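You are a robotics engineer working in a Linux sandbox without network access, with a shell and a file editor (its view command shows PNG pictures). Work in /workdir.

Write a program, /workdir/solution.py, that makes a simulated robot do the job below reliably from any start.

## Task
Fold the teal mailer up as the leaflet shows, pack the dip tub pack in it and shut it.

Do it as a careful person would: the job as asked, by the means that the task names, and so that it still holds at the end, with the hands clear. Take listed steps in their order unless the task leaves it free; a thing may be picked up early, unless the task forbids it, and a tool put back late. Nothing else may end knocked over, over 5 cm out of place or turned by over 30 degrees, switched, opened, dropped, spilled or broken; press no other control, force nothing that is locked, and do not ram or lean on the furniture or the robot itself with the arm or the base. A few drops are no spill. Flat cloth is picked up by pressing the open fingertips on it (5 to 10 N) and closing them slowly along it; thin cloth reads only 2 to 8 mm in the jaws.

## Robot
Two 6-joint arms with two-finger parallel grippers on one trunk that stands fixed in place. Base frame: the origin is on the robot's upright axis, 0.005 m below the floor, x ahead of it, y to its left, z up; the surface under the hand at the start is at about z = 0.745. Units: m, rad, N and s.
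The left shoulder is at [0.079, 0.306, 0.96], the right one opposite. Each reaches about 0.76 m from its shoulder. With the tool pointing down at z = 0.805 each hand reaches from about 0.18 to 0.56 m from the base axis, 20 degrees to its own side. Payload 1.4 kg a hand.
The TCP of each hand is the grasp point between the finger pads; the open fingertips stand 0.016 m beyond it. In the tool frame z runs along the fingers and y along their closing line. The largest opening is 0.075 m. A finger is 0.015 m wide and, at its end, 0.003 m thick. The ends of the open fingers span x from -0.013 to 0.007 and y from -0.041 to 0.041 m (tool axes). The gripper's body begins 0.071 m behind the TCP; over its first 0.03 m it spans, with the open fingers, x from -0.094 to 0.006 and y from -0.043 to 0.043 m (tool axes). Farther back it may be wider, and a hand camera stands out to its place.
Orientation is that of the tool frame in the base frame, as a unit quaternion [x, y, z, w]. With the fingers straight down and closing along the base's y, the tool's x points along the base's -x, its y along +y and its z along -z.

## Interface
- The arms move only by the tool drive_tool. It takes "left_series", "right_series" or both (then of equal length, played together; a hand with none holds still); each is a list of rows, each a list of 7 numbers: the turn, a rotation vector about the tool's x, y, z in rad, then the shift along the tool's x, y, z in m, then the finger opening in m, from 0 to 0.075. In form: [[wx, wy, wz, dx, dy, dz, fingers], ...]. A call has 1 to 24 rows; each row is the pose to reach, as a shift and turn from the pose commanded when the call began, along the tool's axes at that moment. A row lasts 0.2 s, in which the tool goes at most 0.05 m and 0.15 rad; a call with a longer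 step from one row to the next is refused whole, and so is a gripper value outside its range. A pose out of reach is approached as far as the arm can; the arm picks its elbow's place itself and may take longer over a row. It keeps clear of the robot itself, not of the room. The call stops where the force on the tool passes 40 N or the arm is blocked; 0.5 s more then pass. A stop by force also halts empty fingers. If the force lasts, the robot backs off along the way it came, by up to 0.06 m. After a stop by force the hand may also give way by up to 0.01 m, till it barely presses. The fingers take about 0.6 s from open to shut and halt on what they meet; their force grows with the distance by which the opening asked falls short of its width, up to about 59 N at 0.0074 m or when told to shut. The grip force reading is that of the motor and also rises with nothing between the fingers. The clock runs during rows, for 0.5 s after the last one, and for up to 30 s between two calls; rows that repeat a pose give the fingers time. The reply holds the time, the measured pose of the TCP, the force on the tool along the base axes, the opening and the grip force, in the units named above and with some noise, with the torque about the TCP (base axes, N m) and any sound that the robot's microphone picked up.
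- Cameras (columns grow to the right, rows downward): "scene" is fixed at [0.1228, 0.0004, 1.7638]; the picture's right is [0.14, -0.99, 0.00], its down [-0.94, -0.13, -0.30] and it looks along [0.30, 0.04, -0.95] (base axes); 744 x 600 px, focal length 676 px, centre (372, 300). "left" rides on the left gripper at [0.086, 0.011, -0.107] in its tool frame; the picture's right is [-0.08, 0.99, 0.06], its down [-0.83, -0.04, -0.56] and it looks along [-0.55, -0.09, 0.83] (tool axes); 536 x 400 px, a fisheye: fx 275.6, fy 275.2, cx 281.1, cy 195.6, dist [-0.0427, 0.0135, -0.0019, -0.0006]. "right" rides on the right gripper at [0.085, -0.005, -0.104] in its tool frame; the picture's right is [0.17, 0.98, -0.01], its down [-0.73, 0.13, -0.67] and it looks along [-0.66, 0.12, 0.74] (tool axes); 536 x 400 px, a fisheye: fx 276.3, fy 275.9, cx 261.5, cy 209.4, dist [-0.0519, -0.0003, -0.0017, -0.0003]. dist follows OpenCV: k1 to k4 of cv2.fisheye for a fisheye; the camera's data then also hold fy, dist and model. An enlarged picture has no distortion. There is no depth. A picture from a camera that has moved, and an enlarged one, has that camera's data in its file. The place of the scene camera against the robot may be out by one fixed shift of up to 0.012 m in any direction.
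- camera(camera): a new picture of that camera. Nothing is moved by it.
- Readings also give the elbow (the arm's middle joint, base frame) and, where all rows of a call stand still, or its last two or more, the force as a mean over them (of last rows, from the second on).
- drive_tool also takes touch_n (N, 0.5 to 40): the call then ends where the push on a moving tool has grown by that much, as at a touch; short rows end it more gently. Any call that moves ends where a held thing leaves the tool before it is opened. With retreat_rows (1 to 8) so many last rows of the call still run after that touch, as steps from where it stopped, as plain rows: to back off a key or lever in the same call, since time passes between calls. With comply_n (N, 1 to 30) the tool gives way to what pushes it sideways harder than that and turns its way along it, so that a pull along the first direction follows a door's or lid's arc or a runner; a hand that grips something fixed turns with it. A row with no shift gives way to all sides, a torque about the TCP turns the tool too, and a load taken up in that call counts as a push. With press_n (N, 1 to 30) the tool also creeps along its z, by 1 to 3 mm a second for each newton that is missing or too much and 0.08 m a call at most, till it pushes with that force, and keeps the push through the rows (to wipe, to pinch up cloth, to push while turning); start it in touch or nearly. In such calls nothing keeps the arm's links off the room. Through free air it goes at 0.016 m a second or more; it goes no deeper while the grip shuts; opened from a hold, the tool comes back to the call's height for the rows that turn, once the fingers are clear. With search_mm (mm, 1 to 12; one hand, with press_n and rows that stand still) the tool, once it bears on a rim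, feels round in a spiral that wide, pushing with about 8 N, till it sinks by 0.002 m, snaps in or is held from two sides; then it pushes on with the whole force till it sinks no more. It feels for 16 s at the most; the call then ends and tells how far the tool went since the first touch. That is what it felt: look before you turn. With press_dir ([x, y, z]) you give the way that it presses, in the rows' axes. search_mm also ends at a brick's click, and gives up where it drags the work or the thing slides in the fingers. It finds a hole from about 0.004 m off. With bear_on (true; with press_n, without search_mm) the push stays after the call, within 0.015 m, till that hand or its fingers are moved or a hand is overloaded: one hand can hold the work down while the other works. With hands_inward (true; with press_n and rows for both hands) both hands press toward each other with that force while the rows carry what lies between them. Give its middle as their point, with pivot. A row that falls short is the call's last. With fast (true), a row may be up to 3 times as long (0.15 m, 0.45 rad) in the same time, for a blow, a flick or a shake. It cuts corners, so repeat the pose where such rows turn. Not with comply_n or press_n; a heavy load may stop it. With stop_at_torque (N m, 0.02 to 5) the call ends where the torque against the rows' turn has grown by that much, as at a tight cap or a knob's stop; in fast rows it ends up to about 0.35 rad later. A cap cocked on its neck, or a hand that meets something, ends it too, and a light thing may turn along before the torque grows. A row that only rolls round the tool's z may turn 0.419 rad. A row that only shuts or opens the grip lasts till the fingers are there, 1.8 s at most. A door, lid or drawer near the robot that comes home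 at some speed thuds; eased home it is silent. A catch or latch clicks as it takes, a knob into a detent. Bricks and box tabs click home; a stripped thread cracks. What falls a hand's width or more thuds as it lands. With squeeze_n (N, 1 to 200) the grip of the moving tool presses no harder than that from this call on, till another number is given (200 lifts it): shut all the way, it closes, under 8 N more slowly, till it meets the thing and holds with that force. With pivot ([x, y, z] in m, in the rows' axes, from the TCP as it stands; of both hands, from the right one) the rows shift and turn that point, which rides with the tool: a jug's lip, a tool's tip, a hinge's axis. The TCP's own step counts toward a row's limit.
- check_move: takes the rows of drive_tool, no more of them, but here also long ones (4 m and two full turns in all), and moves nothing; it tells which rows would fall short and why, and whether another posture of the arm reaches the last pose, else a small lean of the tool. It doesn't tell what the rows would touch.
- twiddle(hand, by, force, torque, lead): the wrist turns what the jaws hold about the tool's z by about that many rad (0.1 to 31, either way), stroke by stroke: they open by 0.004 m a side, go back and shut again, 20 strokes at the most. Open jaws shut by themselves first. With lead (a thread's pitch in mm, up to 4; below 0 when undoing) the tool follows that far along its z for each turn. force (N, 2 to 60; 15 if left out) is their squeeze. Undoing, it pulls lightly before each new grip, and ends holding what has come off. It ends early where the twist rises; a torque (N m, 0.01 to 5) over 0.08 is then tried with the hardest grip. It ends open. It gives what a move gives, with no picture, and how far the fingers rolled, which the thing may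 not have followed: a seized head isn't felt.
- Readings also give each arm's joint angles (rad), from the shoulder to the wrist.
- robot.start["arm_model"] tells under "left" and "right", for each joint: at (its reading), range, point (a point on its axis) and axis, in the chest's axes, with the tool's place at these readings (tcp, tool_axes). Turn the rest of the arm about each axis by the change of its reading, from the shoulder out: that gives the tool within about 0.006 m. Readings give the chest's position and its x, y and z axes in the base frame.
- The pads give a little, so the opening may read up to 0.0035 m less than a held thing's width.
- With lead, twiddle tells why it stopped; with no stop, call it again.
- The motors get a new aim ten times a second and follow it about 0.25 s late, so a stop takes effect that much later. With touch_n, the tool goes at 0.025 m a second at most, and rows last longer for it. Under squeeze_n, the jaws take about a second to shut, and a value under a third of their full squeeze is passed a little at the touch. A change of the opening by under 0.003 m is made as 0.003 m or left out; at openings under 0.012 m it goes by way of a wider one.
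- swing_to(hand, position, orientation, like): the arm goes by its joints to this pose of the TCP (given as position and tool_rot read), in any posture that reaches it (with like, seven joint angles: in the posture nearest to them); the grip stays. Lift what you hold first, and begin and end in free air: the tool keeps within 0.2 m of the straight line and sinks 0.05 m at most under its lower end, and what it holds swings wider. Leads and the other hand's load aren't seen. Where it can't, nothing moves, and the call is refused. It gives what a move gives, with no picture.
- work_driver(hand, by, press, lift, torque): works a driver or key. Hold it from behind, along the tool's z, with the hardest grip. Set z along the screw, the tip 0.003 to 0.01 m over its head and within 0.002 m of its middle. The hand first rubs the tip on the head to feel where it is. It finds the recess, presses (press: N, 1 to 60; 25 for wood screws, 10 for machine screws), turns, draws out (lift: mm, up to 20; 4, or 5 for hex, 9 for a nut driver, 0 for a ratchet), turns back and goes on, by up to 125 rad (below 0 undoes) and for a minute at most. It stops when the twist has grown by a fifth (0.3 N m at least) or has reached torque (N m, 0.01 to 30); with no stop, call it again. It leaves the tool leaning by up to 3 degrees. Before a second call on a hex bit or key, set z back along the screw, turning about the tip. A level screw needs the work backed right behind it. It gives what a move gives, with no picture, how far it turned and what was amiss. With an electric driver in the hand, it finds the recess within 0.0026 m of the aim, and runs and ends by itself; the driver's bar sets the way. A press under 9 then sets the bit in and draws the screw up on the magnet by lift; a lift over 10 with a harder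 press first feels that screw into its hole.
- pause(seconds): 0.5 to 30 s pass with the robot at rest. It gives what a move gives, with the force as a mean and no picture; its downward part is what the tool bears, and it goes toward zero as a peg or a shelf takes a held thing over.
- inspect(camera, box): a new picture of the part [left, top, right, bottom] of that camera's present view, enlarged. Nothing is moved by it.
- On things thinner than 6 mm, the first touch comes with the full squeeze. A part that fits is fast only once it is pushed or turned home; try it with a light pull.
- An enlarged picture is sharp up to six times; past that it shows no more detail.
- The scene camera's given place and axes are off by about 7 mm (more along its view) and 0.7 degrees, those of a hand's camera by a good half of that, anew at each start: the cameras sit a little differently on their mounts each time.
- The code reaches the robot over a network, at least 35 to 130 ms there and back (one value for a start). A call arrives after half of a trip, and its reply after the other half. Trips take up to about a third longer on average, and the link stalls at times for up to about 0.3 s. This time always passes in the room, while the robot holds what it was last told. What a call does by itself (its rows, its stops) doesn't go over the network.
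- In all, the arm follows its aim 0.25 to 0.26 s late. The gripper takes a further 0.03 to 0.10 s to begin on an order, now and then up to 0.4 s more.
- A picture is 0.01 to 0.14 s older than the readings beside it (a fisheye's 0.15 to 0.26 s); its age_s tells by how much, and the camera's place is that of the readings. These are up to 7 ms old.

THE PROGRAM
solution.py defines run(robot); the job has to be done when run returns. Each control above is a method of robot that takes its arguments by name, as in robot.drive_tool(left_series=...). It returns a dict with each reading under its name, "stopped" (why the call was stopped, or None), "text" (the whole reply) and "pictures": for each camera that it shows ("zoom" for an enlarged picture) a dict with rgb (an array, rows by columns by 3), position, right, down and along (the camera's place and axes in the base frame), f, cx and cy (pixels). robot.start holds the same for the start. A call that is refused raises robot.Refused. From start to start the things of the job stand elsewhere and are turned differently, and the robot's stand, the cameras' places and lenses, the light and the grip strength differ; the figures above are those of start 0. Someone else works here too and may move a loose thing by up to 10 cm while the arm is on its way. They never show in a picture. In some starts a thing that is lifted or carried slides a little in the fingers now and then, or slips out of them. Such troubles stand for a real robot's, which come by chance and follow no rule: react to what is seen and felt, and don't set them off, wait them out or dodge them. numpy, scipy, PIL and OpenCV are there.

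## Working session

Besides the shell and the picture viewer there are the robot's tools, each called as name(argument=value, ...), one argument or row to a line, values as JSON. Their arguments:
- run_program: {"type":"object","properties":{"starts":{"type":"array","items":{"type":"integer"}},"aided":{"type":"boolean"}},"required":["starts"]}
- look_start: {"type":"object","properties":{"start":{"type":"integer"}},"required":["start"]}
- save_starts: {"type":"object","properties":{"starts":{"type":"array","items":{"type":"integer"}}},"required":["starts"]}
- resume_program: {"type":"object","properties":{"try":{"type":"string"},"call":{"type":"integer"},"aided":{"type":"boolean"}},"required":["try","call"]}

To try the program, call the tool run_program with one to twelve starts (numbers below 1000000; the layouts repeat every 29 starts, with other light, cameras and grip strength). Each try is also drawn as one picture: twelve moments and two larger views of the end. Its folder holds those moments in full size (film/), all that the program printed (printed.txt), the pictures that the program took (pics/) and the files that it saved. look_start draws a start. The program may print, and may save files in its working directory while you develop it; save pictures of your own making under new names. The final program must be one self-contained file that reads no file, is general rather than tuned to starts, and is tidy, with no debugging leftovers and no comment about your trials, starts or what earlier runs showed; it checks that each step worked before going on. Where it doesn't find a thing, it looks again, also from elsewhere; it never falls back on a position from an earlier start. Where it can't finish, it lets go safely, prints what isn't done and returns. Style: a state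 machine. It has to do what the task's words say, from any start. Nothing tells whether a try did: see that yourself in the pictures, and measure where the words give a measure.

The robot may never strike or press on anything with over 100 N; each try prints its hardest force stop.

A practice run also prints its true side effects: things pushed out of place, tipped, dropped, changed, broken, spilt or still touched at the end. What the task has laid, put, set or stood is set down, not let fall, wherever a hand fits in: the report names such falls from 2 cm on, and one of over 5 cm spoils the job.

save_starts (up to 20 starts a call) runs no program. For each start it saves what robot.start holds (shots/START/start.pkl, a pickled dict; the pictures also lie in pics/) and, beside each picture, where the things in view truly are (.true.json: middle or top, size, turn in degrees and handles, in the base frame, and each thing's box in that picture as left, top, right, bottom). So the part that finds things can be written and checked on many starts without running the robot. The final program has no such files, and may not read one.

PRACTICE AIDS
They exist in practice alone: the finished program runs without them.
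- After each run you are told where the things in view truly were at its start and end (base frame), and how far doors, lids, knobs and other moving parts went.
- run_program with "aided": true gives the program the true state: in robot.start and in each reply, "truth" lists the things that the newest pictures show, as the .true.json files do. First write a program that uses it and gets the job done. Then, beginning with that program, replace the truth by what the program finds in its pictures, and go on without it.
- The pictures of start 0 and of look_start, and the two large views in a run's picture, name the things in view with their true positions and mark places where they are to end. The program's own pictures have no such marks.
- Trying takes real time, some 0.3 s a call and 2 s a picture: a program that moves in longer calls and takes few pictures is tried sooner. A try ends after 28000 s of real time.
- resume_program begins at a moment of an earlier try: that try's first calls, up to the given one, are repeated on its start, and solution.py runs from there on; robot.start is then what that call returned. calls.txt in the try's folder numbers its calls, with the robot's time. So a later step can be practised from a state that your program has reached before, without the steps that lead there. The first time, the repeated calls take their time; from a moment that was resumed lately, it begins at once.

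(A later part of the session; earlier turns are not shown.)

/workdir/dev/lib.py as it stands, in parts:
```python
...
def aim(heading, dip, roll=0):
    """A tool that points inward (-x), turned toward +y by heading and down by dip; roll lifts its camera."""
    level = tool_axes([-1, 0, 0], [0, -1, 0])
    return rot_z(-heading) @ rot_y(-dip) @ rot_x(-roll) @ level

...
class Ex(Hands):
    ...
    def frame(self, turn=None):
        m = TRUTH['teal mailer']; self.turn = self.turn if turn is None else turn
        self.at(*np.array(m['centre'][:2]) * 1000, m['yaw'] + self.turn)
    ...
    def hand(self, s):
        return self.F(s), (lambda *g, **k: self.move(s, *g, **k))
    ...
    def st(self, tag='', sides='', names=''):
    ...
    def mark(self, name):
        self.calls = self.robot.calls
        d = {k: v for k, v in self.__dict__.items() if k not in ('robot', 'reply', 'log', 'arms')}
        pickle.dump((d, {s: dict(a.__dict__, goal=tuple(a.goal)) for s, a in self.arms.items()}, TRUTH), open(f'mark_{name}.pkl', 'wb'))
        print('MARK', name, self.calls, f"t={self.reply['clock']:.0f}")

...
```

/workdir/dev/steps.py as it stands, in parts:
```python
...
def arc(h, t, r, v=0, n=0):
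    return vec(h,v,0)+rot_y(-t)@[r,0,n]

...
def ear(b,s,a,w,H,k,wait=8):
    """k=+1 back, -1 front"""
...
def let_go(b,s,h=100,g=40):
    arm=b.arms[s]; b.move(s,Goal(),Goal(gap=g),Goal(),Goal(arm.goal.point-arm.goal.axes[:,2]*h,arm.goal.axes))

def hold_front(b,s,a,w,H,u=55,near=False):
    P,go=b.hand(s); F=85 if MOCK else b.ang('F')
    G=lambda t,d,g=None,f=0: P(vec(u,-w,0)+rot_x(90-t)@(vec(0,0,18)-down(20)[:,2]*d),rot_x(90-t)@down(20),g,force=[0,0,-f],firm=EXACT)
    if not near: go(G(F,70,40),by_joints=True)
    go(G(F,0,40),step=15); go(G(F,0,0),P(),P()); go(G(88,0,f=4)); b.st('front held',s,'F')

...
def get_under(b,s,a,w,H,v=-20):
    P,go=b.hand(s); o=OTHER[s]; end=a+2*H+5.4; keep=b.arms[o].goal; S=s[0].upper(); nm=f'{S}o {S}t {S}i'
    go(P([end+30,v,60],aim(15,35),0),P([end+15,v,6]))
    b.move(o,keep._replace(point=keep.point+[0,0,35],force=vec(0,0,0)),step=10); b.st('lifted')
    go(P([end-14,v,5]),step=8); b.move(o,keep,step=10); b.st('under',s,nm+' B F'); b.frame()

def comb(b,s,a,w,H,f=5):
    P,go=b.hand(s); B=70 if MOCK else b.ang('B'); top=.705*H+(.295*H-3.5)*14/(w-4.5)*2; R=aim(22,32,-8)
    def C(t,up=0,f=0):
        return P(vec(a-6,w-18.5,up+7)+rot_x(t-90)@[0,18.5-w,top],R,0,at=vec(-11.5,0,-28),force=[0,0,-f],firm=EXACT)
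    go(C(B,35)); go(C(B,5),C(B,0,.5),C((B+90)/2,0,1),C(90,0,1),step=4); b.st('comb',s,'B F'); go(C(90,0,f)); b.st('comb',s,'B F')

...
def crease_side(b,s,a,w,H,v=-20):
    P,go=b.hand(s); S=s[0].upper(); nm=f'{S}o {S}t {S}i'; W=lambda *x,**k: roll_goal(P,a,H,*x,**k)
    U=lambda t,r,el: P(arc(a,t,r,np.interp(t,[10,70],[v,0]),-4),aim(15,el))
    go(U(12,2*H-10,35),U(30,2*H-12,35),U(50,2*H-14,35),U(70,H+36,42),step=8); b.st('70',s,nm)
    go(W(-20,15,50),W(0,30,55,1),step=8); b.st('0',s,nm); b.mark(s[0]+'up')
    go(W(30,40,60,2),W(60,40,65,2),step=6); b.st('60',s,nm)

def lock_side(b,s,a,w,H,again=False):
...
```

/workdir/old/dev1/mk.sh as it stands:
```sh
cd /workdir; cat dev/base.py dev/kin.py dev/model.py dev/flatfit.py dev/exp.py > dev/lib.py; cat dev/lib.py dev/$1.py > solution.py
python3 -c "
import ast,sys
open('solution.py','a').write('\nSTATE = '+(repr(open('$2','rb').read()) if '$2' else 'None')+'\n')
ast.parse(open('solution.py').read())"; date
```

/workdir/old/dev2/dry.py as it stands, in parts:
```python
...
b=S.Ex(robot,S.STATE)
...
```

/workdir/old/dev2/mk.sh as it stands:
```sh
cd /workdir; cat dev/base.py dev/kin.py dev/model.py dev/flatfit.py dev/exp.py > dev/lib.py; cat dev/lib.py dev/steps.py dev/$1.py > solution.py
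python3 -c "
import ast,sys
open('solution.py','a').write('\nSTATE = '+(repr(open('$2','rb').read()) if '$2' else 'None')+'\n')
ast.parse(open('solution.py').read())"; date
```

```bash
cd /workdir/dev && cat steps.py e13.py e16.py e17.py mk.sh model.py
```

```text
def drag(b, x, y, yaw, pts, far=False, f=3):
    b.frame(0); c0,y0=b.c,b.yaw; d=(yaw-y0+180)%360-180
    def G(s,t,z,press=0,pull=0):
        at=lambda t: c0+(vec(x,y,c0[2])-c0)*t+rot_z(y0+d*t)@[*pts[s],z]
        F=Frame(at(t),rot_z(-90+d*(t-.5))@np.diag([SIGN[s],1,1]))
        return F([0,0,0],aim(15,70),0,force=pull*unit(at(t+.01)-at(t))@F.axes-press*UP)
    b.go({s:[G(s,0,50)] for s in SIDES},by_joints=far)
    b.go({s:[G(s,0,8),G(s,0,3,1),G(s,0,3,f)] for s in SIDES})
    b.go({s:[G(s,t,3,f,f*.5) for t in (0,.25,.5,.75,1)] for s in SIDES},step=8); b.st('dragged','lr')
    b.go({s:[Goal(),G(s,1,50)] for s in SIDES}); b.pic('scene'); b.at(x,y,yaw); b.st('drag'); b.pretend(x,y,yaw)

def hold(b, s, u, v, R, f=10, h=50, g=0):
    P,go=b.hand(s)
    go(P(vec(u,v,14)-R[:,2]*h,R,g),P([u,v,14],R)); go(P([u,v,2],force=[0,0,-1]),step=3); b.anchor(s); go(P(force=[0,0,-f]))

def unhold(b, s, *to, h=40):
    P,go=b.hand(s); p=b.anchor(s); go(P(),P(p+[0,0,5]),P(p+[0,0,5]-b.arms[s].goal.axes[:,2]@P.axes*h),*to)

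def arc(h, t, r, v=0, n=0):
    return vec(h,v,0)+rot_y(-t)@[r,0,n]

def true_frame(b):
    c=lambda n: np.array(TRUTH[n]['centre'])*1000
    o=c('teal mailer'); v=unit(o-c('front wall')); u=unit(c('right front ear')-c('left front ear'))
    R=tool_axes(np.cross(u,v),u); return Frame(o,R)

def mirrored(F,s): return Frame(F.origin,F.axes@np.diag([SIGN[s],1,1]))

def lift_strip(b, s, a, w, H, h=26):
    end=a+2*H+5.4; P,go=b.hand(s)
    go(P([end+15,0,50],aim(0,86),0,firm=EXACT),P([end+6,0,5]))
    go(P([end+5,0,-2.5],force=[0,0,-1]),P([end-3,0,-2.5],force=[-1.5,0,-1]),step=3)
    b.anchor(s); go(P(force=[-3,0,-.5])); p=b.anchor(s); b.st('push',s)
    A=lambda z,f: P(p+[-z*z/150,0,z],force=[-f,0,0])
    go(*[A(z,3) for z in np.linspace(0,h,6)[1:]],step=3); b.wait(4); b.st('up',s)
    go(*[A(z,2.5) for z in np.linspace(h,5,5)[1:]],A(5,0),P(p+[10,0,5]),step=3); b.st('rel',s,'Ri Rt Ro')
    return p

def pinch_strip(b, s, a, w, H, p, lam=10):
    P,go=b.hand(s); g=16; R=lambda t: rot_y(-t)@aim(lam,0); low=vec(0,g/2*np.sign(-R(30)[2,1]),0); r0=p[0]-2-a
    go(P(p+[8,0,25],R(33),g,at=low),P(p+[5,0,6],R(33),at=low))
    go(P(p+[4,0,1],R(33),at=low,force=[0,0,-1]),P(p+[-14,0,1],R(33),at=low,force=[-1.5,0,-1]),step=3); b.st('scoop',s,'Ri Rt Ro')
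    go(P(p+[-22,0,4],R(29),at=low,force=[-1,0,0]),P(p+[-28,0,12],R(24),at=low,force=[-.5,0,0]),step=4); b.st('in',s)
    go(*[P(p+[-29,0,14],gap=0)]*4); b.st('pinch',s)
    P=b.F('right'); return P.local(b.arms[s].pose()[0]), P.axes.T@b.arms[s].pose()[1]

BALL=vec(0,0,-5)
def ear(b,s,a,w,H,k,wait=8):
    """k=+1 back, -1 front"""
    P,go=b.hand(s)
    heads={1:([0,60,140],[-5,0,45]),-1:([0,90,140],[50,25,15])}[k]
    def E(t,z={1:20,-1:32}[k],f=0,r=None):
        d=rot_z(-k*t); r=r or np.interp(t,[30,90,150],{1:[28,24,32],-1:[28,33,38]}[k])
        return P(vec(a-3,k*w,z)+d@[r,k*6.5,0],aim(np.interp(t,*heads),45),0,at=BALL,force=d@[.4*f*(k<0),-k*f*(1.4 if k<0 else 1),0])
    nm=s[0].upper()+('be B' if k>0 else 'fe'); t0=-40 if k>0 else -15
    go(E(t0/2,H+25,r=70),E(t0/2,r=70),E(t0,r=34)); b.st('pre',s)
    go(*[E(t,f=.5) for t in (0,30,60,90)],step=8); b.st('90',s,nm)
    go(*[E(t,f=1.2) for t in (115,135,155)],step=8); b.st('150',s,nm); b.wait(wait)
    go(*[E(t) for t in (125,100,70)],E(60,H+25,r=70),step=15); b.st('rest','',nm)

def erect(b,s,a,w,H):
    P,go=b.hand(s); E=lambda t,u: P(vec(u,w,0)+rot_x(t)@[0,H+1.15*w,-6.5],aim(-5,35),0,at=BALL)
    go(E(90,a+H+15),E(50,a+H+15),E(50,a+10)); go(E(70,a+10),E(96,a+10),step=10); b.st('erect',s,'B lid'); b.wait(2)
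    go(E(80,a+10),E(80,a+H+15),step=10); b.st('erected','','B lid')

def down(lam): return tool_axes(rot_y(lam)@-UP,[1,0,0])

def hold_lid(b,s,a,w,H,f=2,u=65,to=89):
    P,go=b.hand(s); top=2*H+2*w-9; B=70 if MOCK else b.ang('B')
    G=lambda t,d,g=None,f=0: P(vec(u,w,0)+rot_x(t-90)@(vec(0,0,top)+down(20)[:,2]*d),rot_x(t-90)@down(20),g,force=[0,0,-f],firm=IN_PLANE)
    go(G(B,-30,70),by_joints=True); go(G(B,68),step=15); go(G(B,68,0),P(),P()); b.st('lid',s)
    go(G(to,68,f=1),G(to,68,f=f),step=10); b.st('lid held',s,'B lid')

def let_go(b,s,h=100,g=40):
    arm=b.arms[s]; b.move(s,Goal(),Goal(gap=g),Goal(),Goal(arm.goal.point-arm.goal.axes[:,2]*h,arm.goal.axes))

def hold_front(b,s,a,w,H,u=55,near=False):
    P,go=b.hand(s); F=85 if MOCK else b.ang('F')
    G=lambda t,d,g=None,f=0: P(vec(u,-w,0)+rot_x(90-t)@(vec(0,0,18)-down(20)[:,2]*d),rot_x(90-t)@down(20),g,force=[0,0,-f],firm=EXACT)
    if not near: go(G(F,70,40),by_joints=True)
    go(G(F,0,40),step=15); go(G(F,0,0),P(),P()); go(G(88,0,f=4)); b.st('front held',s,'F')

def front_wall(b,a,w,H,x=385,u=50):
    T=true_frame(b); o=T.world([0,w,0]); b.at(*(o-rot_z(b.yaw)@[0,w,0])[:2],b.yaw); P,go=b.hand('left'); R=down(20)
    def Q(t,th,f=0,g=0,up=0):
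        return b.F('left')(vec(u,w,up)+rot_x(-th)@[0,-2*w,0]+rot_x(90-t)@[0,0,18],rot_x(90-t)@R,g,force=vec(0,0,-f),firm=EXACT)
    go(Q(82,82,g=60)); go(Q(82,82),P(),P(),P()); b.st('regrip','l','B')
    go(Q(80,80,up=20)); b.at(x,0,-90); go(Q(70,70,up=30),Q(55,55),step=15); b.st('placed','l')
    go(Q(58,40,1),Q(65,22,2),Q(75,5,2),Q(80,0,3),Q(95,0,3),Q(110,0,3),step=8); b.st('down','l'); b.wait(5); go(Q(90,0,3)); b.frame(); b.pretend(x,0,-90); b.frame(); b.mark('front')

def get_under(b,s,a,w,H,v=-20):
    P,go=b.hand(s); o=OTHER[s]; end=a+2*H+5.4; keep=b.arms[o].goal; S=s[0].upper(); nm=f'{S}o {S}t {S}i'
    go(P([end+30,v,60],aim(15,35),0),P([end+15,v,6]))
    b.move(o,keep._replace(point=keep.point+[0,0,35],force=vec(0,0,0)),step=10); b.st('lifted')
    go(P([end-14,v,5]),step=8); b.move(o,keep,step=10); b.st('under',s,nm+' B F'); b.frame()

def comb(b,s,a,w,H,f=5):
    P,go=b.hand(s); B=70 if MOCK else b.ang('B'); top=.705*H+(.295*H-3.5)*14/(w-4.5)*2; R=aim(22,32,-8)
    def C(t,up=0,f=0):
        return P(vec(a-6,w-18.5,up+7)+rot_x(t-90)@[0,18.5-w,top],R,0,at=vec(-11.5,0,-28),force=[0,0,-f],firm=EXACT)
    go(C(B,35)); go(C(B,5),C(B,0,.5),C((B+90)/2,0,1),C(90,0,1),step=4); b.st('comb',s,'B F'); go(C(90,0,f)); b.st('comb',s,'B F')

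def roll_goal(P,a,H,phi,g,el,f=0,r=30,t=90,lam=40,n=0):
    R=rot_x(lam)@aim(0,el); d=rot_y(90-t-phi)
    return P(vec(a,0,0)+rot_y(90-t)@[-3*min(1,phi/90),0,H]+d@[3+n,0,r],R,g,at=vec(0,g/2*np.sign(-R[0,1]),0),force=d@[-f,0,0],firm=IN_PLANE)

def crease_side(b,s,a,w,H,v=-20):
    P,go=b.hand(s); S=s[0].upper(); nm=f'{S}o {S}t {S}i'; W=lambda *x,**k: roll_goal(P,a,H,*x,**k)
    U=lambda t,r,el: P(arc(a,t,r,np.interp(t,[10,70],[v,0]),-4),aim(15,el))
    go(U(12,2*H-10,35),U(30,2*H-12,35),U(50,2*H-14,35),U(70,H+36,42),step=8); b.st('70',s,nm)
    go(W(-20,15,50),W(0,30,55,1),step=8); b.st('0',s,nm); b.mark(s[0]+'up')
    go(W(30,40,60,2),W(60,40,65,2),step=6); b.st('60',s,nm)

def lock_side(b,s,a,w,H,again=False):
    P,go=b.hand(s); S=s[0].upper(); nm=f'{S}o {S}t {S}i'; W=lambda *x,**k: roll_goal(P,a,H,*x,**k)
    if again:
        go(W(95,55,45,t=50,n=45),by_joints=True); go(W(95,55,45,t=50,n=3),step=15); go(W(92,48,55,t=70,n=2),step=6); b.st('again',s,nm)
    go(W(90,40,68,2.5),step=6); b.st('90',s,nm+' B F')
    go(W(112,36,75,2.5),W(135,29,80,2.5),step=4); b.st('135',s,nm)
    go(W(155,20,85),W(170,14,88),step=4); b.st('170',s,nm)
    go(P(vec(a-3.3,0,H-30),gap=0),P(),P(),P()); b.st('shut',s,nm+' B F')

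def grip_here(b,s,f):
    arm=b.arms[s]; b.settle(s); b.move(s,Goal(axes=arm.pose()[1],firm=EXACT,force=vec(0,0,-f)))
def main(b, a, w, H):
    end=a+2*H+5.4; far=3*w+2*H-9
    b.go({'left':[b.F('left')([60,0,70],aim(20,62),0)],'right':[b.F('right')([end+15,0,70],aim(0,86),0)]},by_joints=True)
    hold(b,'left',30,0,aim(20,62),8)
    p=lift_strip(b,'right',a,w,H); tip,R=pinch_strip(b,'right',a,w,H,p)
    unhold(b,'left',b.F('left')([300,0,200])); b.mark('pinch')
    def blank(c,yaw,tau,rho):
        R=rot_z(yaw)@rot_x(-tau)@rot_y(-rho); return Frame(c+rot_z(yaw)@[-60,far,0]-R@[-60,far,0],R)
    G=lambda *x: blank(*x)(tip-[-3,0,10],rot_y(16)@R,firm=EXACT)
    c1=vec(b.c[0]+15,55,b.c[2])
    b.move('right',G(b.c,b.yaw,8,14),G((b.c+c1)/2,-102,30,12),G(c1,-112,55,10),step=12); b.pic('scene'); b.st('tilted','r')
    T=blank(c1,-112,55,10) if MOCK else true_frame(b); M=blank(c1,-112,55,10)
    print('off',fmt(M.local(T.world([0,-w-H,0]))+[0,w+H,0]),fmt(np.degrees(log_rot(M.axes.T@T.axes))))
    P=mirrored(T,'left'); go=lambda *g,**k: b.move('left',*g,**k); RL=aim(80,0,180); z=RL[:,2]
    deep=vec(15,-w-H+82,0)
    go(P(deep-z*130+[200,0,40],RL,50),by_joints=True); go(P(deep-z*110,RL,50,firm=EXACT)); b.pic('left')
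    go(P(deep),step=12); b.st('forked','l'); go(P(gap=0),P(),P(),P()); b.st('both','l')
    arm=b.arms['right']; b.move('right',Goal(gap=50),Goal(),Goal(arm.goal.point-arm.goal.axes[:,2]*70,arm.goal.axes)); b.st('handed','l'); b.mark('handed')
    b.at(b.c[0]+15,110,-112); P=b.F('left')
    def Q(t,f=0,psi=None,gap=None,at=None,up=0):
        return P([0,w,0]+rot_x(-t)@(deep-[0,w,0])+[0,far-w,0]+rot_x(-up)@[0,w-far,0],rot_x(-(psi or t))@RL,gap,force=[0,0,-f],at=at,firm=EXACT)
    go(Q(55,up=50),step=12); b.st('moved','l')
    go(Q(55,1,up=35),Q(57,1,up=20),step=12); b.st('half','l'); go(Q(60,2,up=8),Q(62,4),step=8); b.st('62','l')
    go(*[Q(t,4) for t in (75,90,100)],step=8); b.st('100','l'); b.mark('t100'); b.zoom(250)
    low=lambda g: vec(0,g/2*np.sign(-RL[2,1]),0)
    go(Q(100,2,at=low(0)),*[Q(100,1.5,gap=g,at=low(g)) for g in range(5,76,5)],step=8); b.st('open','l')
    go(*[Q(t,2,100,at=low(75)) for t in (110,120)],step=8); b.st('120','l')
    go(*[Q(t,2,100,at=low(75)) for t in (130,142)],step=8); b.st('140','l'); b.zoom(250); b.wait(8)
    go(*[Q(t,1,min(t,100),at=low(75)) for t in (130,115,100,85,75)],step=8); b.st('rest','l'); b.mark('back')
def main(b, a, w, H):
    d=a,w,H; P,go=b.hand('left'); RL=aim(80,0,180); deep=vec(15,-w-H+82,0)
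    def Q(t,f=0,psi=None,gap=None,at=None):
        return P([0,w,0]+rot_x(-t)@(deep-[0,w,0]),rot_x(-(psi or t))@RL,gap,force=[0,0,-f],at=at,firm=EXACT)
    low=lambda g: vec(0,g/2*np.sign(-RL[2,1]),0)
    go(Q(100,2,at=low(0)),*[Q(100,1.5,gap=g,at=low(g)) for g in range(5,76,5)],step=8); b.st('open','l')
    go(*[Q(t,2,100,at=low(75)) for t in (110,120,130,142)],step=8); b.st('140','l')
    go(Q(150,3,100,at=low(75)),step=8); b.st('150','l'); go(Q(157,4,100,at=low(75)),step=8); b.st('157','l'); b.wait(15); b.st('waited','l')
    go(*[Q(t,1,min(t,100),at=low(75)) for t in (145,130,115,100,85,75)],step=8); b.st('rest','l'); b.mark('back')
    front_wall(b,*d)
    P,go=b.hand('right'); go(P([a+100,0,130],aim(0,50),0),by_joints=True)
    ear(b,'right',*d,-1); b.frame(); ear(b,'right',*d,1); b.frame(); b.mark('rears')
    get_under(b,'right',*d); P,go=b.hand('right')
    U=lambda t,r: P(arc(a,t,r,-20,-4),aim(15,35))
    go(U(12,2*H-10),U(30,2*H-12),U(55,2*H-14),U(30,2*H-12),U(10,2*H-10),U(10,2*H+25),U(40,2*H+25),step=10); b.st('set','','Ro')
    erect(b,'right',*d); go(U(40,2*H+25),U(10,2*H+25)); b.frame(); side(b,'right',*d); b.mark('rside')
def main(b, a, w, H):
    s='right'; P,go=b.hand(s); W=lambda *x,**k: roll_goal(P,a,H,*x,**k); nm='F B Rt Ri Ro'
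    D=lambda g,f: g._replace(force=g.force-f*UP)
    go(W(95,55,45,t=50,n=45),by_joints=True); go(W(95,55,45,t=50,n=3),step=15); go(W(92,48,55,t=70,n=2),step=6)
    go(W(90,40,68,2.5),W(112,36,75,2.5),D(W(135,29,80,2.5),2),step=5); b.st('135',s,nm)
    go(D(W(155,20,85),5),D(W(170,14,88),6),step=4,squeeze_n=10); b.st('170',s,nm)
    for f in (8,14):
        go(P(vec(a-3.3,0,H-35),gap=0,force=[0,0,-f]),P(force=[0,0,-f])); b.st(f'shut{f}',s,nm)
    go(*[P(force=[0,0,-10])]*3,squeeze_n=200); b.st('full',s,nm)
    let_go(b,s,70,30); b.st('open',s,nm); b.mark('rside')
cd /workdir; cat dev/base.py dev/arm.py dev/cam.py dev/exp.py > dev/lib.py; cat dev/lib.py dev/steps.py dev/$1.py > solution.py
python3 -c "
import ast,sys
open('solution.py','a').write('\nSTATE = '+(repr(open('$2','rb').read()) if '$2' else 'None')+'\n')
ast.parse(open('solution.py').read())"; date +%H:%M; python3 dev/dry.py ${3:-1}

CARD = 0.003
RIM = 0.0066

def panels(L, W, H):
    """name -> (parent, hinge point, hinge axis, outline), in the flat blank's axes (u right, v to the lid)."""
    a, b = L / 2, W / 2
    ear, lid, wing, flap = b - 0.0045, W - 0.003, H - 0.0097, H - 0.006
    e, l, t, top = a - 0.003, a - 0.0107, a - 0.0157, b + H
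    r = 0.42 * flap
    arc = [(t - r + r * np.cos(x), top + lid + flap - r + r * np.sin(x)) for x in np.radians([0, 22.5, 45, 67.5, 90])]
    notch = [(0.011 * np.cos(x), -top + 0.011 * np.sin(x)) for x in np.radians([180, 135, 90, 45, 0])]
    P = {'floor': (None, None, None, [(-a, -b), (a, -b), (a, b), (-a, b)]),
         'front': ('floor', (0, -b), (-1, 0), [(-e, -top), *notch, (e, -top), (e, -b), (-e, -b)]),
         'back': ('floor', (0, b), (1, 0), [(-e, b), (e, b), (e, top), (-e, top)]),
         'lid': ('back', (0, top), (1, 0), [(-l, top), (l, top), (l, top + lid), (-l, top + lid)]),
         'flap': ('lid', (0, top + lid), (1, 0), [(-t, top + lid), (t, top + lid), *arc, *[(-x, y) for x, y in arc[::-1]]])}
    for side, s in (('left', -1), ('right', 1)):
        def add(name, parent, at, outline, flip=1):
            pts = [(s * x, flip * y) for x, y in outline]
            P[side + ' ' + name] = (parent, (s * at, 0), (0, -s), pts if s * flip > 0 else pts[::-1])
        shape = [(e, b + 0.003), (e + ear - 0.004, b + 0.003), (e + ear, b + 0.007), (e + ear, b + 0.705 * H), (e + ear / 2, top - 0.0035), (e, top - 0.0015)]
        add('front ear', 'front', e, shape, -1)
        add('back ear', 'back', e, shape)
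        add('outer', 'floor', a, [(a, -b - 0.0013), (a + H, -b - 0.0013), (a + H, b + 0.0013), (a, b + 0.0013)])
        i, end = a + H + RIM, a + 2 * H + RIM - 0.0012
        add('rim', side + ' outer', a + H, [(a + H, -b + 0.0027), (i, -b + 0.003), (i, b - 0.003), (a + H, b - 0.0027)])
        add('inner', side + ' rim', i, [(i, -b + 0.003), (end, -b + 0.0058), (end, b - 0.0058), (i, b - 0.003)])
        add('wing', 'lid', l, [(l, top + 0.0025), (l + 0.15 * wing, top + 0.0035), (l + 0.45 * wing, top + 0.11 * lid), (l + 0.7 * wing, top + 0.23 * lid),
                               (l + wing, top + 0.445 * lid), (l + wing, top + lid - 0.0245), (l, top + lid - 0.007)])
    return P

def panel_frames(P, angles):
    F = {}
    for name, (parent, at, axis, _) in P.items():
        if parent is None:
            F[name] = (np.eye(3), np.zeros(3))
            continue
        R0, t0 = F[parent]
        at = np.array([*at, 0.0])
        ang = np.radians(angles.get(name, 0.0))
        K = skew([*axis, 0.0])
        R = R0 @ (np.eye(3) + np.sin(ang) * K + (1 - np.cos(ang)) * K @ K)
        F[name] = (R, R0 @ at + t0 - R @ at)
    return F

def tealness(rgb):
    x = rgb.astype(np.float32)
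    gb = (x[..., 1] + x[..., 2]) / 2
    return (gb - x[..., 0]) / (gb + 12)
```

```bash
cd /workdir && ls runs/058_start1 runs/058_start1/film runs/058_start1/pics; cat runs/058_start1/printed.txt; cat runs/057_start1/printed.txt; cat runs/056_start1/printed.txt; ls start0 start0/pics view | head -80
```

```text
runs/058_start1:
calls.txt
film
film.png
log.pkl
mark_rside.pkl
printed.txt
solution.py

runs/058_start1/film:
00_213s.png
01_225s.png
02_225s.png
03_237s.png
04_251s.png
05_251s.png
06_270s.png
07_270s.png
08_289s.png
09_307s.png
10_307s.png
11_307s.png
135 r[80 -10 23] e[10 -10 -12] F[2 -1 0] g29.6 m[0 -1 0]-91 B=88 F=88 Ri=102 Ro=89 Rt=65 
170 r[84 -14 14] e[-1 -14 -11] F[2 -1 -1] g14.2 m[0 -1 0]-91 B=88 F=87 Ri=107 Ro=90 Rt=69 
shut8 r[94 -13 12] e[1 -13 -7] F[1 1 -6] g9.5 m[0 -1 0]-91 B=88 F=87 Ri=109 Ro=90 Rt=71 
shut14 r[94 -13 11] e[1 -13 -7] F[1 1 -13] g9.5 m[0 -1 0]-91 B=88 F=87 Ri=108 Ro=90 Rt=72 
full r[93 -12 12] e[1 -12 -6] F[0 2 -10] g8.9 m[0 -1 0]-91 B=88 F=87 Ri=108 Ro=90 Rt=72 
open r[93 -45 74] e[-2 0 1] F[0 0 0] g30.0 m[3 -6 0]-94 B=88 F=86 Lbe=97 Ri=63 Ro=51 Rt=42 
MARK rside 194 t=307
front held r[34 -47 16] e[-1 5 -2] F[1 -1 -1] g2.1 m[-2 7 0]-92 B=77 F=86 lid=1 
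pre l[124 -67 30] e[-1 -1 -2] F[1 0 2] m[1 -1 0]-92 
90 l[101 -16 32] e[2 2 0] F[-1 0 0] m[2 0 0]-92 Lfe=83 
150 l[61 -34 30] e[0 -4 -2] F[-1 -1 0] m[3 -1 0]-92 Lfe=158 
rest m[3 -1 0]-92 Lfe=94 
pre l[113 76 19] e[-2 -2 -1] F[1 0 1] m[0 -1 0]-92 
90 l[102 24 16] e[3 -3 -4] F[-2 1 0] m[-2 -6 0]-90 B=79 Lbe=88 
150 l[66 33 21] e[0 2 1] F[-1 2 -1] m[-2 -5 0]-90 B=70 Lbe=166 
rest m[-2 -5 0]-91 B=70 Lbe=100 
MARK lears 166 t=274
comb l[90 1 53] e[0 1 1] F[0 0 -2] m[0 0 0]-91 B=86 F=88 
comb l[91 0 51] e[1 0 -1] F[0 0 -5] m[1 0 0]-91 B=88 F=88 
combed l[91 1 51] e[1 1 -1] F[0 0 -5] m[1 0 0]-91 B=88 F=88 
MARK comb 175 t=284
again r[83 -1 66] e[-2 -1 1] F[0 0 0] g48.1 m[0 0 0]-91 Ri=65 Ro=60 Rt=43 
90 r[67 -6 51] e[4 -6 -6] F[0 0 -1] g39.3 m[0 0 0]-91 B=88 F=88 Ri=74 Ro=79 Rt=50 
135 r[74 -4 30] e[4 -4 -5] F[2 0 0] g28.7 m[0 0 0]-91 Ri=96 Ro=88 Rt=59 
170 r[82 -2 26] e[-3 -2 1] F[0 1 -2] g14.3 m[0 0 0]-91 Ri=105 Ro=89 Rt=66 
shut r[93 0 26] e[0 0 2] F[-1 1 -3] g8.7 m[1 0 0]-91 B=87 F=86 Ri=108 Ro=90 Rt=72 
open r[93 -46 78] e[-2 -1 1] F[0 0 0] g29.6 m[2 -5 0]-93 Lbe=98 Lfe=92 Ri=62 Ro=51 Rt=42 
MARK rside 192 t=304
90 r[60 2 59] e[-3 2 3] F[-1 1 -5] g40.6 m[0 0 0]-90 B=80 F=90 Ri=19 Ro=91 Rt=73 
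135 r[70 7 39] e[0 7 4] F[1 -1 -2] g29.8 m[0 0 0]-90 Rbe=94 Ri=64 Ro=90 Rt=75 
  STOP stopped in row 6 (right hand): the held thing left the tool;
170 r[82 9 34] e[-3 9 9] F[-1 1 -4] g13.0 m[0 0 0]-90 Rbe=89 Rfe=89 Ri=97 Ro=89 Rt=75 
shut r[90 9 33] e[-3 9 10] F[-1 2 -5] g8.6 m[0 0 0]-90 B=82 F=90 Ri=112 Ro=90 Rt=68 
waited r[90 9 33] e[-3 9 10] F[-1 2 -5] g8.6 m[0 0 0]-90 B=82 F=90 Ri=112 Ro=90 Rt=68 
open r[91 -45 78] e[-4 0 1] F[1 0 0] g29.9 m[1 0 0]-90 B=80 F=90 Ri=62 Ro=51 Rt=42 
MARK rside 134 t=215
start0:
pics

start0/pics:
000_left.json
000_left.png
000_right.json
000_right.png
000_scene.json
000_scene.png

view:
a.jpg
all0.jpg
all1.jpg
all2.jpg
cal.pklls: cannot access 'runs/058_start1/pics': No such file or directory
```

View /workdir/start0/pics/000_scene.png

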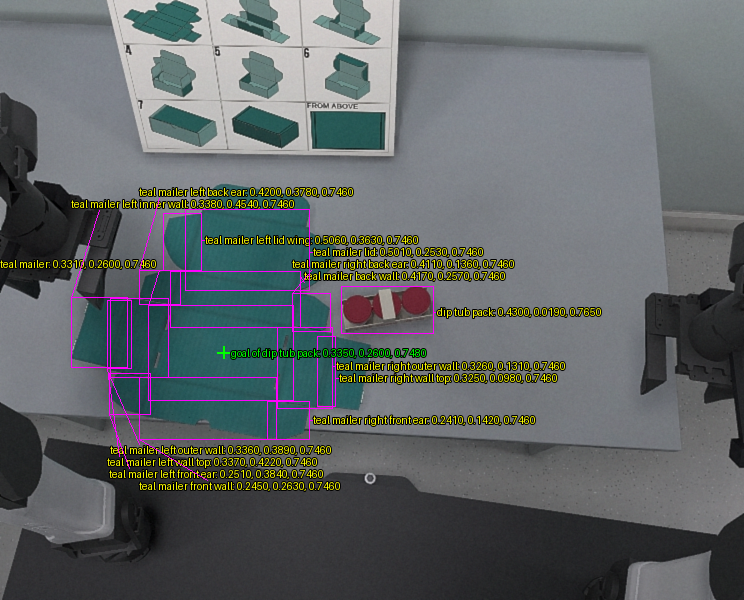

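View /workdir/runs/058_start1/film.png

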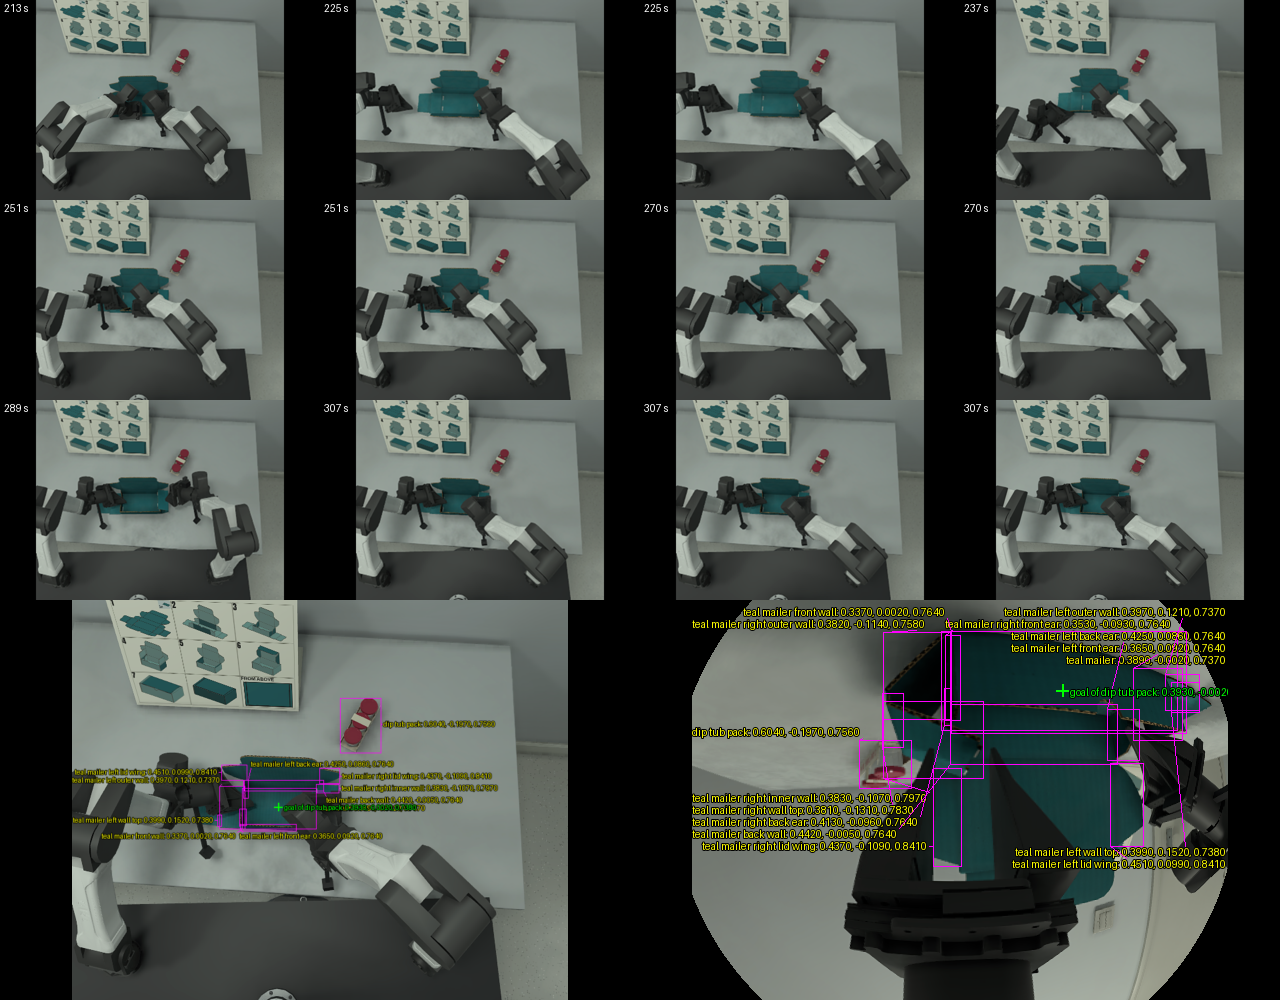

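```bash
cd /workdir && python3 -c "
import pickle,json
d,arms,t=pickle.load(open('runs/058_start1/mark_rside.pkl','rb'))
for k,v in t.items(): print(k,v)
"; cat shots/1/pics/*scene.true.json | head -c 2500
```

```text
teal mailer {'name': 'teal mailer', 'centre': [0.389, -0.002, 0.737], 'size': [0.192, 0.102, 0.003], 'yaw': -94.0, 'tilt': 0, 'foot_top_z': [0.735, 0.739]}
dip tub pack {'name': 'dip tub pack', 'centre': [0.604, -0.197, 0.756], 'size': [0.135, 0.047, 0.04], 'yaw': 151.0, 'tilt': 0, 'foot_top_z': [0.735, 0.776]}
inside {'name': 'teal mailer inside', 'top': [0.393, -0.002, 0.738], 'size': [0.147, 0.075], 'yaw': -94.0}
left outer wall {'name': 'teal mailer left outer wall', 'centre': [0.397, 0.121, 0.737], 'moves': 'turns', 'axis': [1.0, -0.06, 0.0], 'pivot': [0.395, 0.094, 0.737], 'now': 1.0, 'shut_open': [90.0, 0.0]}
left front ear {'name': 'teal mailer left front ear', 'centre': [0.365, 0.092, 0.764], 'handles': [[0.383, 0.09, 0.762]], 'moves': 'turns', 'axis': [0.07, 0.0, -1.0], 'pivot': [0.342, 0.094, 0.764], 'now': 91.9, 'shut_open': [90.0, 0.0]}
left wall top {'name': 'teal mailer left wall top', 'centre': [0.399, 0.152, 0.738], 'moves': 'turns', 'axis': [1.0, -0.06, 0.0], 'pivot': [0.399, 0.148, 0.738], 'now': 0.3, 'shut_open': [90.0, 0.0]}
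left back ear {'name': 'teal mailer left back ear', 'centre': [0.425, 0.086, 0.764], 'handles': [[0.407, 0.085, 0.761]], 'moves': 'turns', 'axis': [0.04, 0.0, 1.0], 'pivot': [0.447, 0.087, 0.765], 'now': 97.3, 'shut_open': [90.0, 0.0]}
left inner wall {'name': 'teal mailer left inner wall', 'centre': [0.397, 0.185, 0.737], 'handles': [[0.397, 0.204, 0.738]], 'moves': 'turns', 'axis': [1.0, -0.01, 0.0], 'pivot': [0.396, 0.158, 0.737], 'now': 0.2, 'shut_open': [90.0, 0.0]}
front wall {'name': 'teal mailer front wall', 'centre': [0.337, 0.002, 0.764], 'moves': 'turns', 'axis': [0.06, 1.0, 0.0], 'pivot': [0.338, 0.002, 0.737], 'now': 86.2, 'shut_open': [90.0, 0.0]}
back wall {'name': 'teal mailer back wall', 'centre': [0.442, -0.005, 0.764], 'moves': 'turns', 'axis': [-0.06, -1.0, 0.0], 'pivot': [0.44, -0.005, 0.737], 'now': 87.9, 'shut_open': [90.0, 0.0]}
left lid wing {'name': 'teal mailer left lid wing', 'centre': [0.451, 0.099, 0.841], 'handles': [[0.453, 0.117, 0.851]], 'moves': 'turns', 'axis': [0.04, 0.0, 1.0], 'pivot': [0.449, 0.079, 0.839], 'now': -1.1, 'shut_open': [90.0, 0.0]}
lid {'name': 'teal mailer lid', 'centre': [0.449, 0.001, 0.841], 'moves': 'turns', 'axis': [-0.01, -1.0, 0.0], 'pivot': [0.448, 0.001, 0.791], 'now': 0.3, 'shut_open': [90.0, 0.0]}
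right outer wall {'name': 'teal mailer right outer wall', 'centre': [0.382, -0.114, 0.758], 'moves': 'turns', 'axis': [-1.0, 0.06, 0.0], 'pivot': [0.383, -0.097, 0.737], 'now': 51.3, 'shut_open': [90.0, 0.0]}
right front ear {'name': 'teal mailer right front ear', 'centre': [0.353, -0.093, 0.764], 'handles': [[0.371, -0.094, 0.762]], 'moves': 'turns', 'axis': [-0.07, 0.0, 1.0], 'pivot': [0.331, -0.091, 0.764], 'now': 88.7, 'shut_open': [90.0, 0.0]}
right back ear {'name': 'teal mailer right back ear', 'centre': [0.413, -0.096, 0.764], 'handles': [[0.396, -0.095, 0.761]], 'moves': 'turns', 'axis': [-0.04, 0.0, -1.0], 'pivot': [0.436, -0.097, 0.765], 'now': 89.0, 'shut_open': [90.0, 0.0]}
right wall top {'name': 'teal mailer right wall top', 'centre': [0.381, -0.131, 0.783], 'moves': 'turns', 'axis': [-1.0, 0.06, 0.0], 'pivot': [0.381, -0.131, 0.779], 'now': 41.8, 'shut_open': [90.0, 0.0]}
right inner wall {'name': 'teal mailer right inner wall', 'centre': [0.383, -0.107, 0.797], 'handles': [[0.384, -0.089, 0.804]], 'moves': 'turns', 'axis': [-1.0, 0.06, 0.0], 'pivot': [0.381, -0.131, 0.786], 'now': 62.9, 'shut_open': [90.0, 0.0]}
right lid wing {'name': 'teal mailer right lid wing', 'centre': [0.437, -0.109, 0.841], 'handles': [[0.436, -0.127, 0.851]], 'moves': 'turns', 'axis': [-0.04, 0.0, -1.0], 'pivot': [0.439, -0.09, 0.839], 'now': 1.4, 'shut_open': [90.0, 0.0]}
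tuck flap {'name': 'teal mailer tuck flap', 'centre': [0.495, 0.001, 0.902], 'handles': [[0.5, 0.001, 0.917]], 'moves': 'turns', 'axis': [0.0, -1.0, 0.0], 'pivot': [0.487, 0.001, 0.88], 'now': 1.3, 'shut_open': [90.0, 0.0]}
{"time_s": 0.0, "things": [{"name": "teal mailer", "centre": [0.304, 0.076, 0.737], "size": [0.192, 0.102, 0.003], "yaw": -93.0, "tilt": 0, "foot_top_z": [0.735, 0.738], "box": [205, 332, 330, 402]}, {"name": "dip tub pack", "centre": [0.604, -0.197, 0.756], "size": [0.135, 0.047, 0.04], "yaw": 151.0, "tilt": 0, "foot_top_z": [0.735, 0.776], "box": [402, 147, 463, 229]}, {"name": "teal mailer inside", "top": [0.308, 0.076, 0.738], "size": [0.147, 0.075], "yaw": -93.0}, {"name": "teal mailer left outer wall", "centre": [0.311, 0.199, 0.737], "moves": "turns", "axis": [1.0, -0.05, 0.0], "pivot": [0.309, 0.172, 0.737], "now": -0.0, "shut_open": [90.0, 0.0], "box": [170, 331, 211, 397]}, {"name": "teal mailer left front ear", "centre": [0.234, 0.195, 0.737], "handles": [[0.238, 0.212, 0.737]], "moves": "turns", "axis": [1.0, -0.05, 0.0], "pivot": [0.231, 0.173, 0.737], "now": -0.0, "shut_open": [90.0, 0.0], "box": [174, 398, 206, 430]}, {"name": "teal mailer left wall top", "centre": [0.313, 0.229, 0.737], "moves": "turns", "axis": [1.0, -0.05, 0.0], "pivot": [0.312, 0.226, 0.737], "now": 0.0, "shut_open": [90.0, 0.0], "box": [166, 333, 177, 394]}, {"name": "teal mailer left back ear", "centre": [0.387, 0.187, 0.737], "handles": [[0.385, 0.204, 0.737]], "moves": "turns", "axis": [1.0, -0.05, 0.0], "pivot": [0.388, 0.164, 0.737], "now": 0.0, "shut_open": [90.0, 0.0], "box": [184, 302, 216, 331]}, {"name": "teal mailer left inner wall", "centre": [0.314, 0.259, 0.737], "handles": [[0.315, 0.278, 0.737]], "moves": "turns", "axis": [1.0, -0.05, 0.0], "pivot":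 [0.313, 0.232, 0.737], "now": 0.0, "shut_open": [90.0, 0.0], "box": [132, 333, 173, 393]}, {"name": "teal mailer front wall", "centre": [0.227, 0.08, 0.737], "moves": "turns", "axis": [0.05, 1.0, 0.0], "pivot": [0.253, 0.079, 0.737], "now": -0.0, "shut_open": [90.0, 0.0], "box": [203, 397, 325, 436]}, {"name": "teal mailer back wall", "centre": [0.382, 0.072, 0.737], "moves": "turns", "axis": [-0.05, -1.0, 0.0], "pivot": [0.355, 0.073, 0.737], "now": -0.0, "shut_open": [90.0, 0.0], "box": [213, 300, 331, 337]}, {"name": "teal mailer left lid wing", "centre": [0.465, 0.171, 0.737], "handles": [[0.476, 0.189, 0.737]], "moves": "turns", "axis": [1.0, -0.05, 0.0], "pivot": [0.462, 0.152, 0.737], "now": 0.0, "shut_open": [90.0, 0.0], "box": [205, 248, 226, 299]}, {"name": "teal mailer lid", "centre": [0.459, 0.068, 0.737], "moves": "turns", "axis": [-0.05, -1.0, 0.0], "pivot": [0.409, 0.07, 0.737], "now": -0.0, "s
```

```bash
cd /workdir && for r in 056 057; do sed -n '/^def main/,/^STATE/p' runs/${r}_start1/solution.py | cut -c1-260 | grep -v ^STATE; done; cat runs/051_start1/printed.txt | tail -32; cat dev/dry.py
```

```text
def main(b, a, w, H):
    d=a,w,H; s='right'; P,go=b.hand(s); W=lambda *x,**k: roll_goal(P,a,H,*x,**k); nm='F B Rt Ri Ro'
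    go(W(0,30,55,1),W(30,40,60,2),W(60,40,65,2),step=6)
    lock_side(b,'right',*d); b.wait(1); b.st('waited','r',nm)
    let_go(b,'right',70,30); b.st('open','r',nm); b.mark('rside')

def main(b, a, w, H):
    d=a,w,H; b.frame(); P,go=b.hand('right'); go(P([a+40,-20,H+80])); let_go(b,'left',70)
    P,go=b.hand('left'); go(P([a+100,-40,130],aim(20,50),0),by_joints=True); b.frame()
    hold_front(b,'right',*d,u=35); b.frame()
    ear(b,'left',*d,-1); b.frame(); ear(b,'left',*d,1); b.frame(); b.mark('lears')
    comb(b,'left',*d); b.pic('left'); let_go(b,'right'); b.st('combed','l','B F'); b.frame(); b.mark('comb')
    lock_side(b,'right',*d,again=True); let_go(b,'right',70,30); b.st('open','r','Ro Rt Ri'); b.mark('rside')

150 l[14 110 42] e[-1 -5 5] F[0 1 -2] g75.0 m[0 111 37]-112/141 
157 l[14 111 40] e[-1 -8 11] F[0 1 -7] g75.0 m[0 111 37]-112/141 
waited l[14 111 40] e[-1 -8 11] F[0 1 -7] g75.0 m[0 111 37]-112/141 
rest l[17 26 68] e[2 -6 -4] F[0 0 1] g75.0 m[-2 68 52]-112/88 B=87 lid=1 
MARK back 63 t=101
regrip l[49 33 119] e[-1 -1 0] F[0 0 1] g2.1 m[-1 44 51]-112/81 B=80 
placed l[50 -19 100] e[0 -1 1] F[0 1 -1] g2.1 m[0 20 42]-91/55 B=70 F=0 
down l[48 -39 19] e[-2 6 2] F[0 0 -2] g2.1 m[2 8 0]-90 F=108 
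MARK front 76 t=120
pre r[123 -65 32] e[-1 1 0] F[1 0 1] m[0 0 0]-90 F=90 
90 r[102 -16 30] e[3 2 -2] F[-1 0 0] m[-1 10 0]-88 F=88 Rfe=79 
150 r[61 -25 35] e[-1 4 3] F[-2 -2 -1] m[-1 10 0]-89 Rfe=164 
rest m[-1 9 0]-89 Rfe=98 
pre r[112 74 18] e[-3 -4 -2] F[1 0 1] m[0 0 0]-89 
90 r[102 23 17] e[3 -4 -3] F[-2 1 -1] m[3 -6 0]-91 B=78 Rbe=88 
150 r[66 33 21] e[-1 1 1] F[-1 2 -1] m[2 -5 0]-90 B=70 Rbe=159 
rest m[2 -5 0]-90 B=69 Rbe=96 
MARK rears 96 t=165
lifted m[1 -4 17]-90/19 F=70 
under r[196 -22 3] e[1 -2 -2] F[-1 0 0] m[0 -6 0]-90 B=69 F=90 Ri=4 Ro=8 Rt=4 
set m[0 0 0]-90 Ri=1 Ro=18 Rt=1 
erect r[107 50 112] e[1 4 0] F[0 -1 0] m[0 0 0]-90 B=93 lid=3 Rw=3 
erected m[0 0 0]-90 B=80 lid=3 
70 r[132 -2 81] e[1 -2 -2] F[0 0 0] m[0 0 0]-90 Ri=4 Ro=65 Rt=5 
0 r[97 -3 83] e[-2 -3 -1] F[-1 0 -1] g30.4 m[0 0 0]-90 Ri=4 Ro=88 Rt=5 
MARK rup 120 t=200
60 r[71 -3 71] e[2 -3 -1] F[-2 1 -5] g39.5 m[0 0 0]-90 Rfe=100 Ri=12 Ro=91 Rt=50 
90 r[67 -2 56] e[4 -2 0] F[-2 1 -6] g39.5 m[0 0 0]-90 Ri=22 Ro=91 Rt=73 
135 r[69 3 38] e[-1 3 4] F[1 1 -5] g28.3 m[0 0 0]-90 Rfe=98 Ri=60 Ro=91 Rt=76 
  >> stopped in row 6 (right hand) the held thing left the tool; the commanded pose is now the measured one
ERR Trouble('a move was stopped: stopped in row 6 (right hand): the held thing left the tool; the commanded pose is now the measured one') side go(W(155,20,85),W(170,14,88),step=4); b.st('170',s,nm)
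err l[48 -51 20] e[0 -3 2] F[0 0 -4] g2.1 r[75 5 33] e[5 5 -1] F[-1 1 -4] g12.6 m[0 0 0]-90 Rbe=90 Rfe=90 Ri=96 Rt=74 
"""python3 dev/dry.py start: kinematic dry run of solution.py"""
import sys,json,glob,pickle,os,numpy as np
sys.path.insert(0,'/workdir'); import solution as S
S.MOCK=True
n=int(sys.argv[1]); start=pickle.load(open(f'/workdir/shots/{n}/start.pkl','rb'))
start['truth']=json.load(open(glob.glob(f'/workdir/shots/{n}/pics/*scene*.true.json')[0]))['things'] if not S.STATE else None
class Fake: pass
robot=Fake(); robot.start=start
def go(self,goals,step=30,by_joints=False,**o):
    for s,p in goals.items():
        a=self.arms[s]; rows,a.goal=a.plan(p,step,by_joints)
        j=np.abs(np.diff([a.q]+[r[0] for r in rows],axis=0)).max()
        if j>.4: print('  JUMP',s,round(j,2),S.traceback.extract_stack()[-4].line[:70])
        a.q=rows[-1][0]; a.gap=a.goal.gap
def park(self,s):
    a=self.arms[s]; a.q=a.solve(S.Goal(S.vec(200,-500*S.SIGN[s],980),S.tool_axes(-S.UP,[-.6,S.SIGN[s],0]),at=-S.TIP,firm=S.EXACT),S.vec(0,.3,1.6,1,1.57,0))[0]; a.restart(a.q)
S.Ex.go=go; S.Ex.park=park
for f in ('pic','zoom','mark','st','wait','insist'): setattr(S.Ex,f,lambda *a,**k:None)
S.run(robot)
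```

```bash
cd /workdir && cat >> dev/steps.py <<'E'

def set_strip(b,s,a,w,H,to=70):
    get_under(b,s,a,w,H); P,go=b.hand(s); U=lambda t,r: P(arc(a,t,r,-20,-4),aim(15,35))
    go(U(12,2*H-10),U(30,2*H-12),U(50,2*H-14),U(to,2*H-16),step=10); b.st('set',s,s[0].upper()+'o')
    go(U(45,2*H-14),U(15,2*H-12),U(15,2*H+25),U(40,2*H+35),step=12); b.st('set','',s[0].upper()+'o')
E
cat > dev/e18.py <<'E'
def main(b, a, w, H):
    d=a,w,H; set_strip(b,'right',*d,60); let_go(b,'left',70)
    P,go=b.hand('left'); go(P([a+100,-40,130],aim(20,50),0),by_joints=True); b.frame()
    hold_front(b,'right',*d,u=35); b.frame()
    ear(b,'left',*d,-1); b.frame(); ear(b,'left',*d,1); b.frame(); set_strip(b,'left',*d,60); b.frame(); b.mark('lears')
    comb(b,'left',*d); let_go(b,'right'); b.st('combed','l','B F'); b.frame(); b.mark('comb')
    P,go=b.hand('right'); U=lambda t,r: P(arc(a,t,r,-20,-4),aim(15,35),0)
    go(U(40,2*H+45),by_joints=True); go(U(8,2*H+25))
    crease_side(b,'right',*d); lock_side(b,'right',*d); let_go(b,'right',70,30); b.st('open','r','Ro Rt Ri'); b.mark('rside')
E
sh dev/mk.sh e18 runs/051_start1/mark_rears.pkl
```

```text
10:09
dry ok
```

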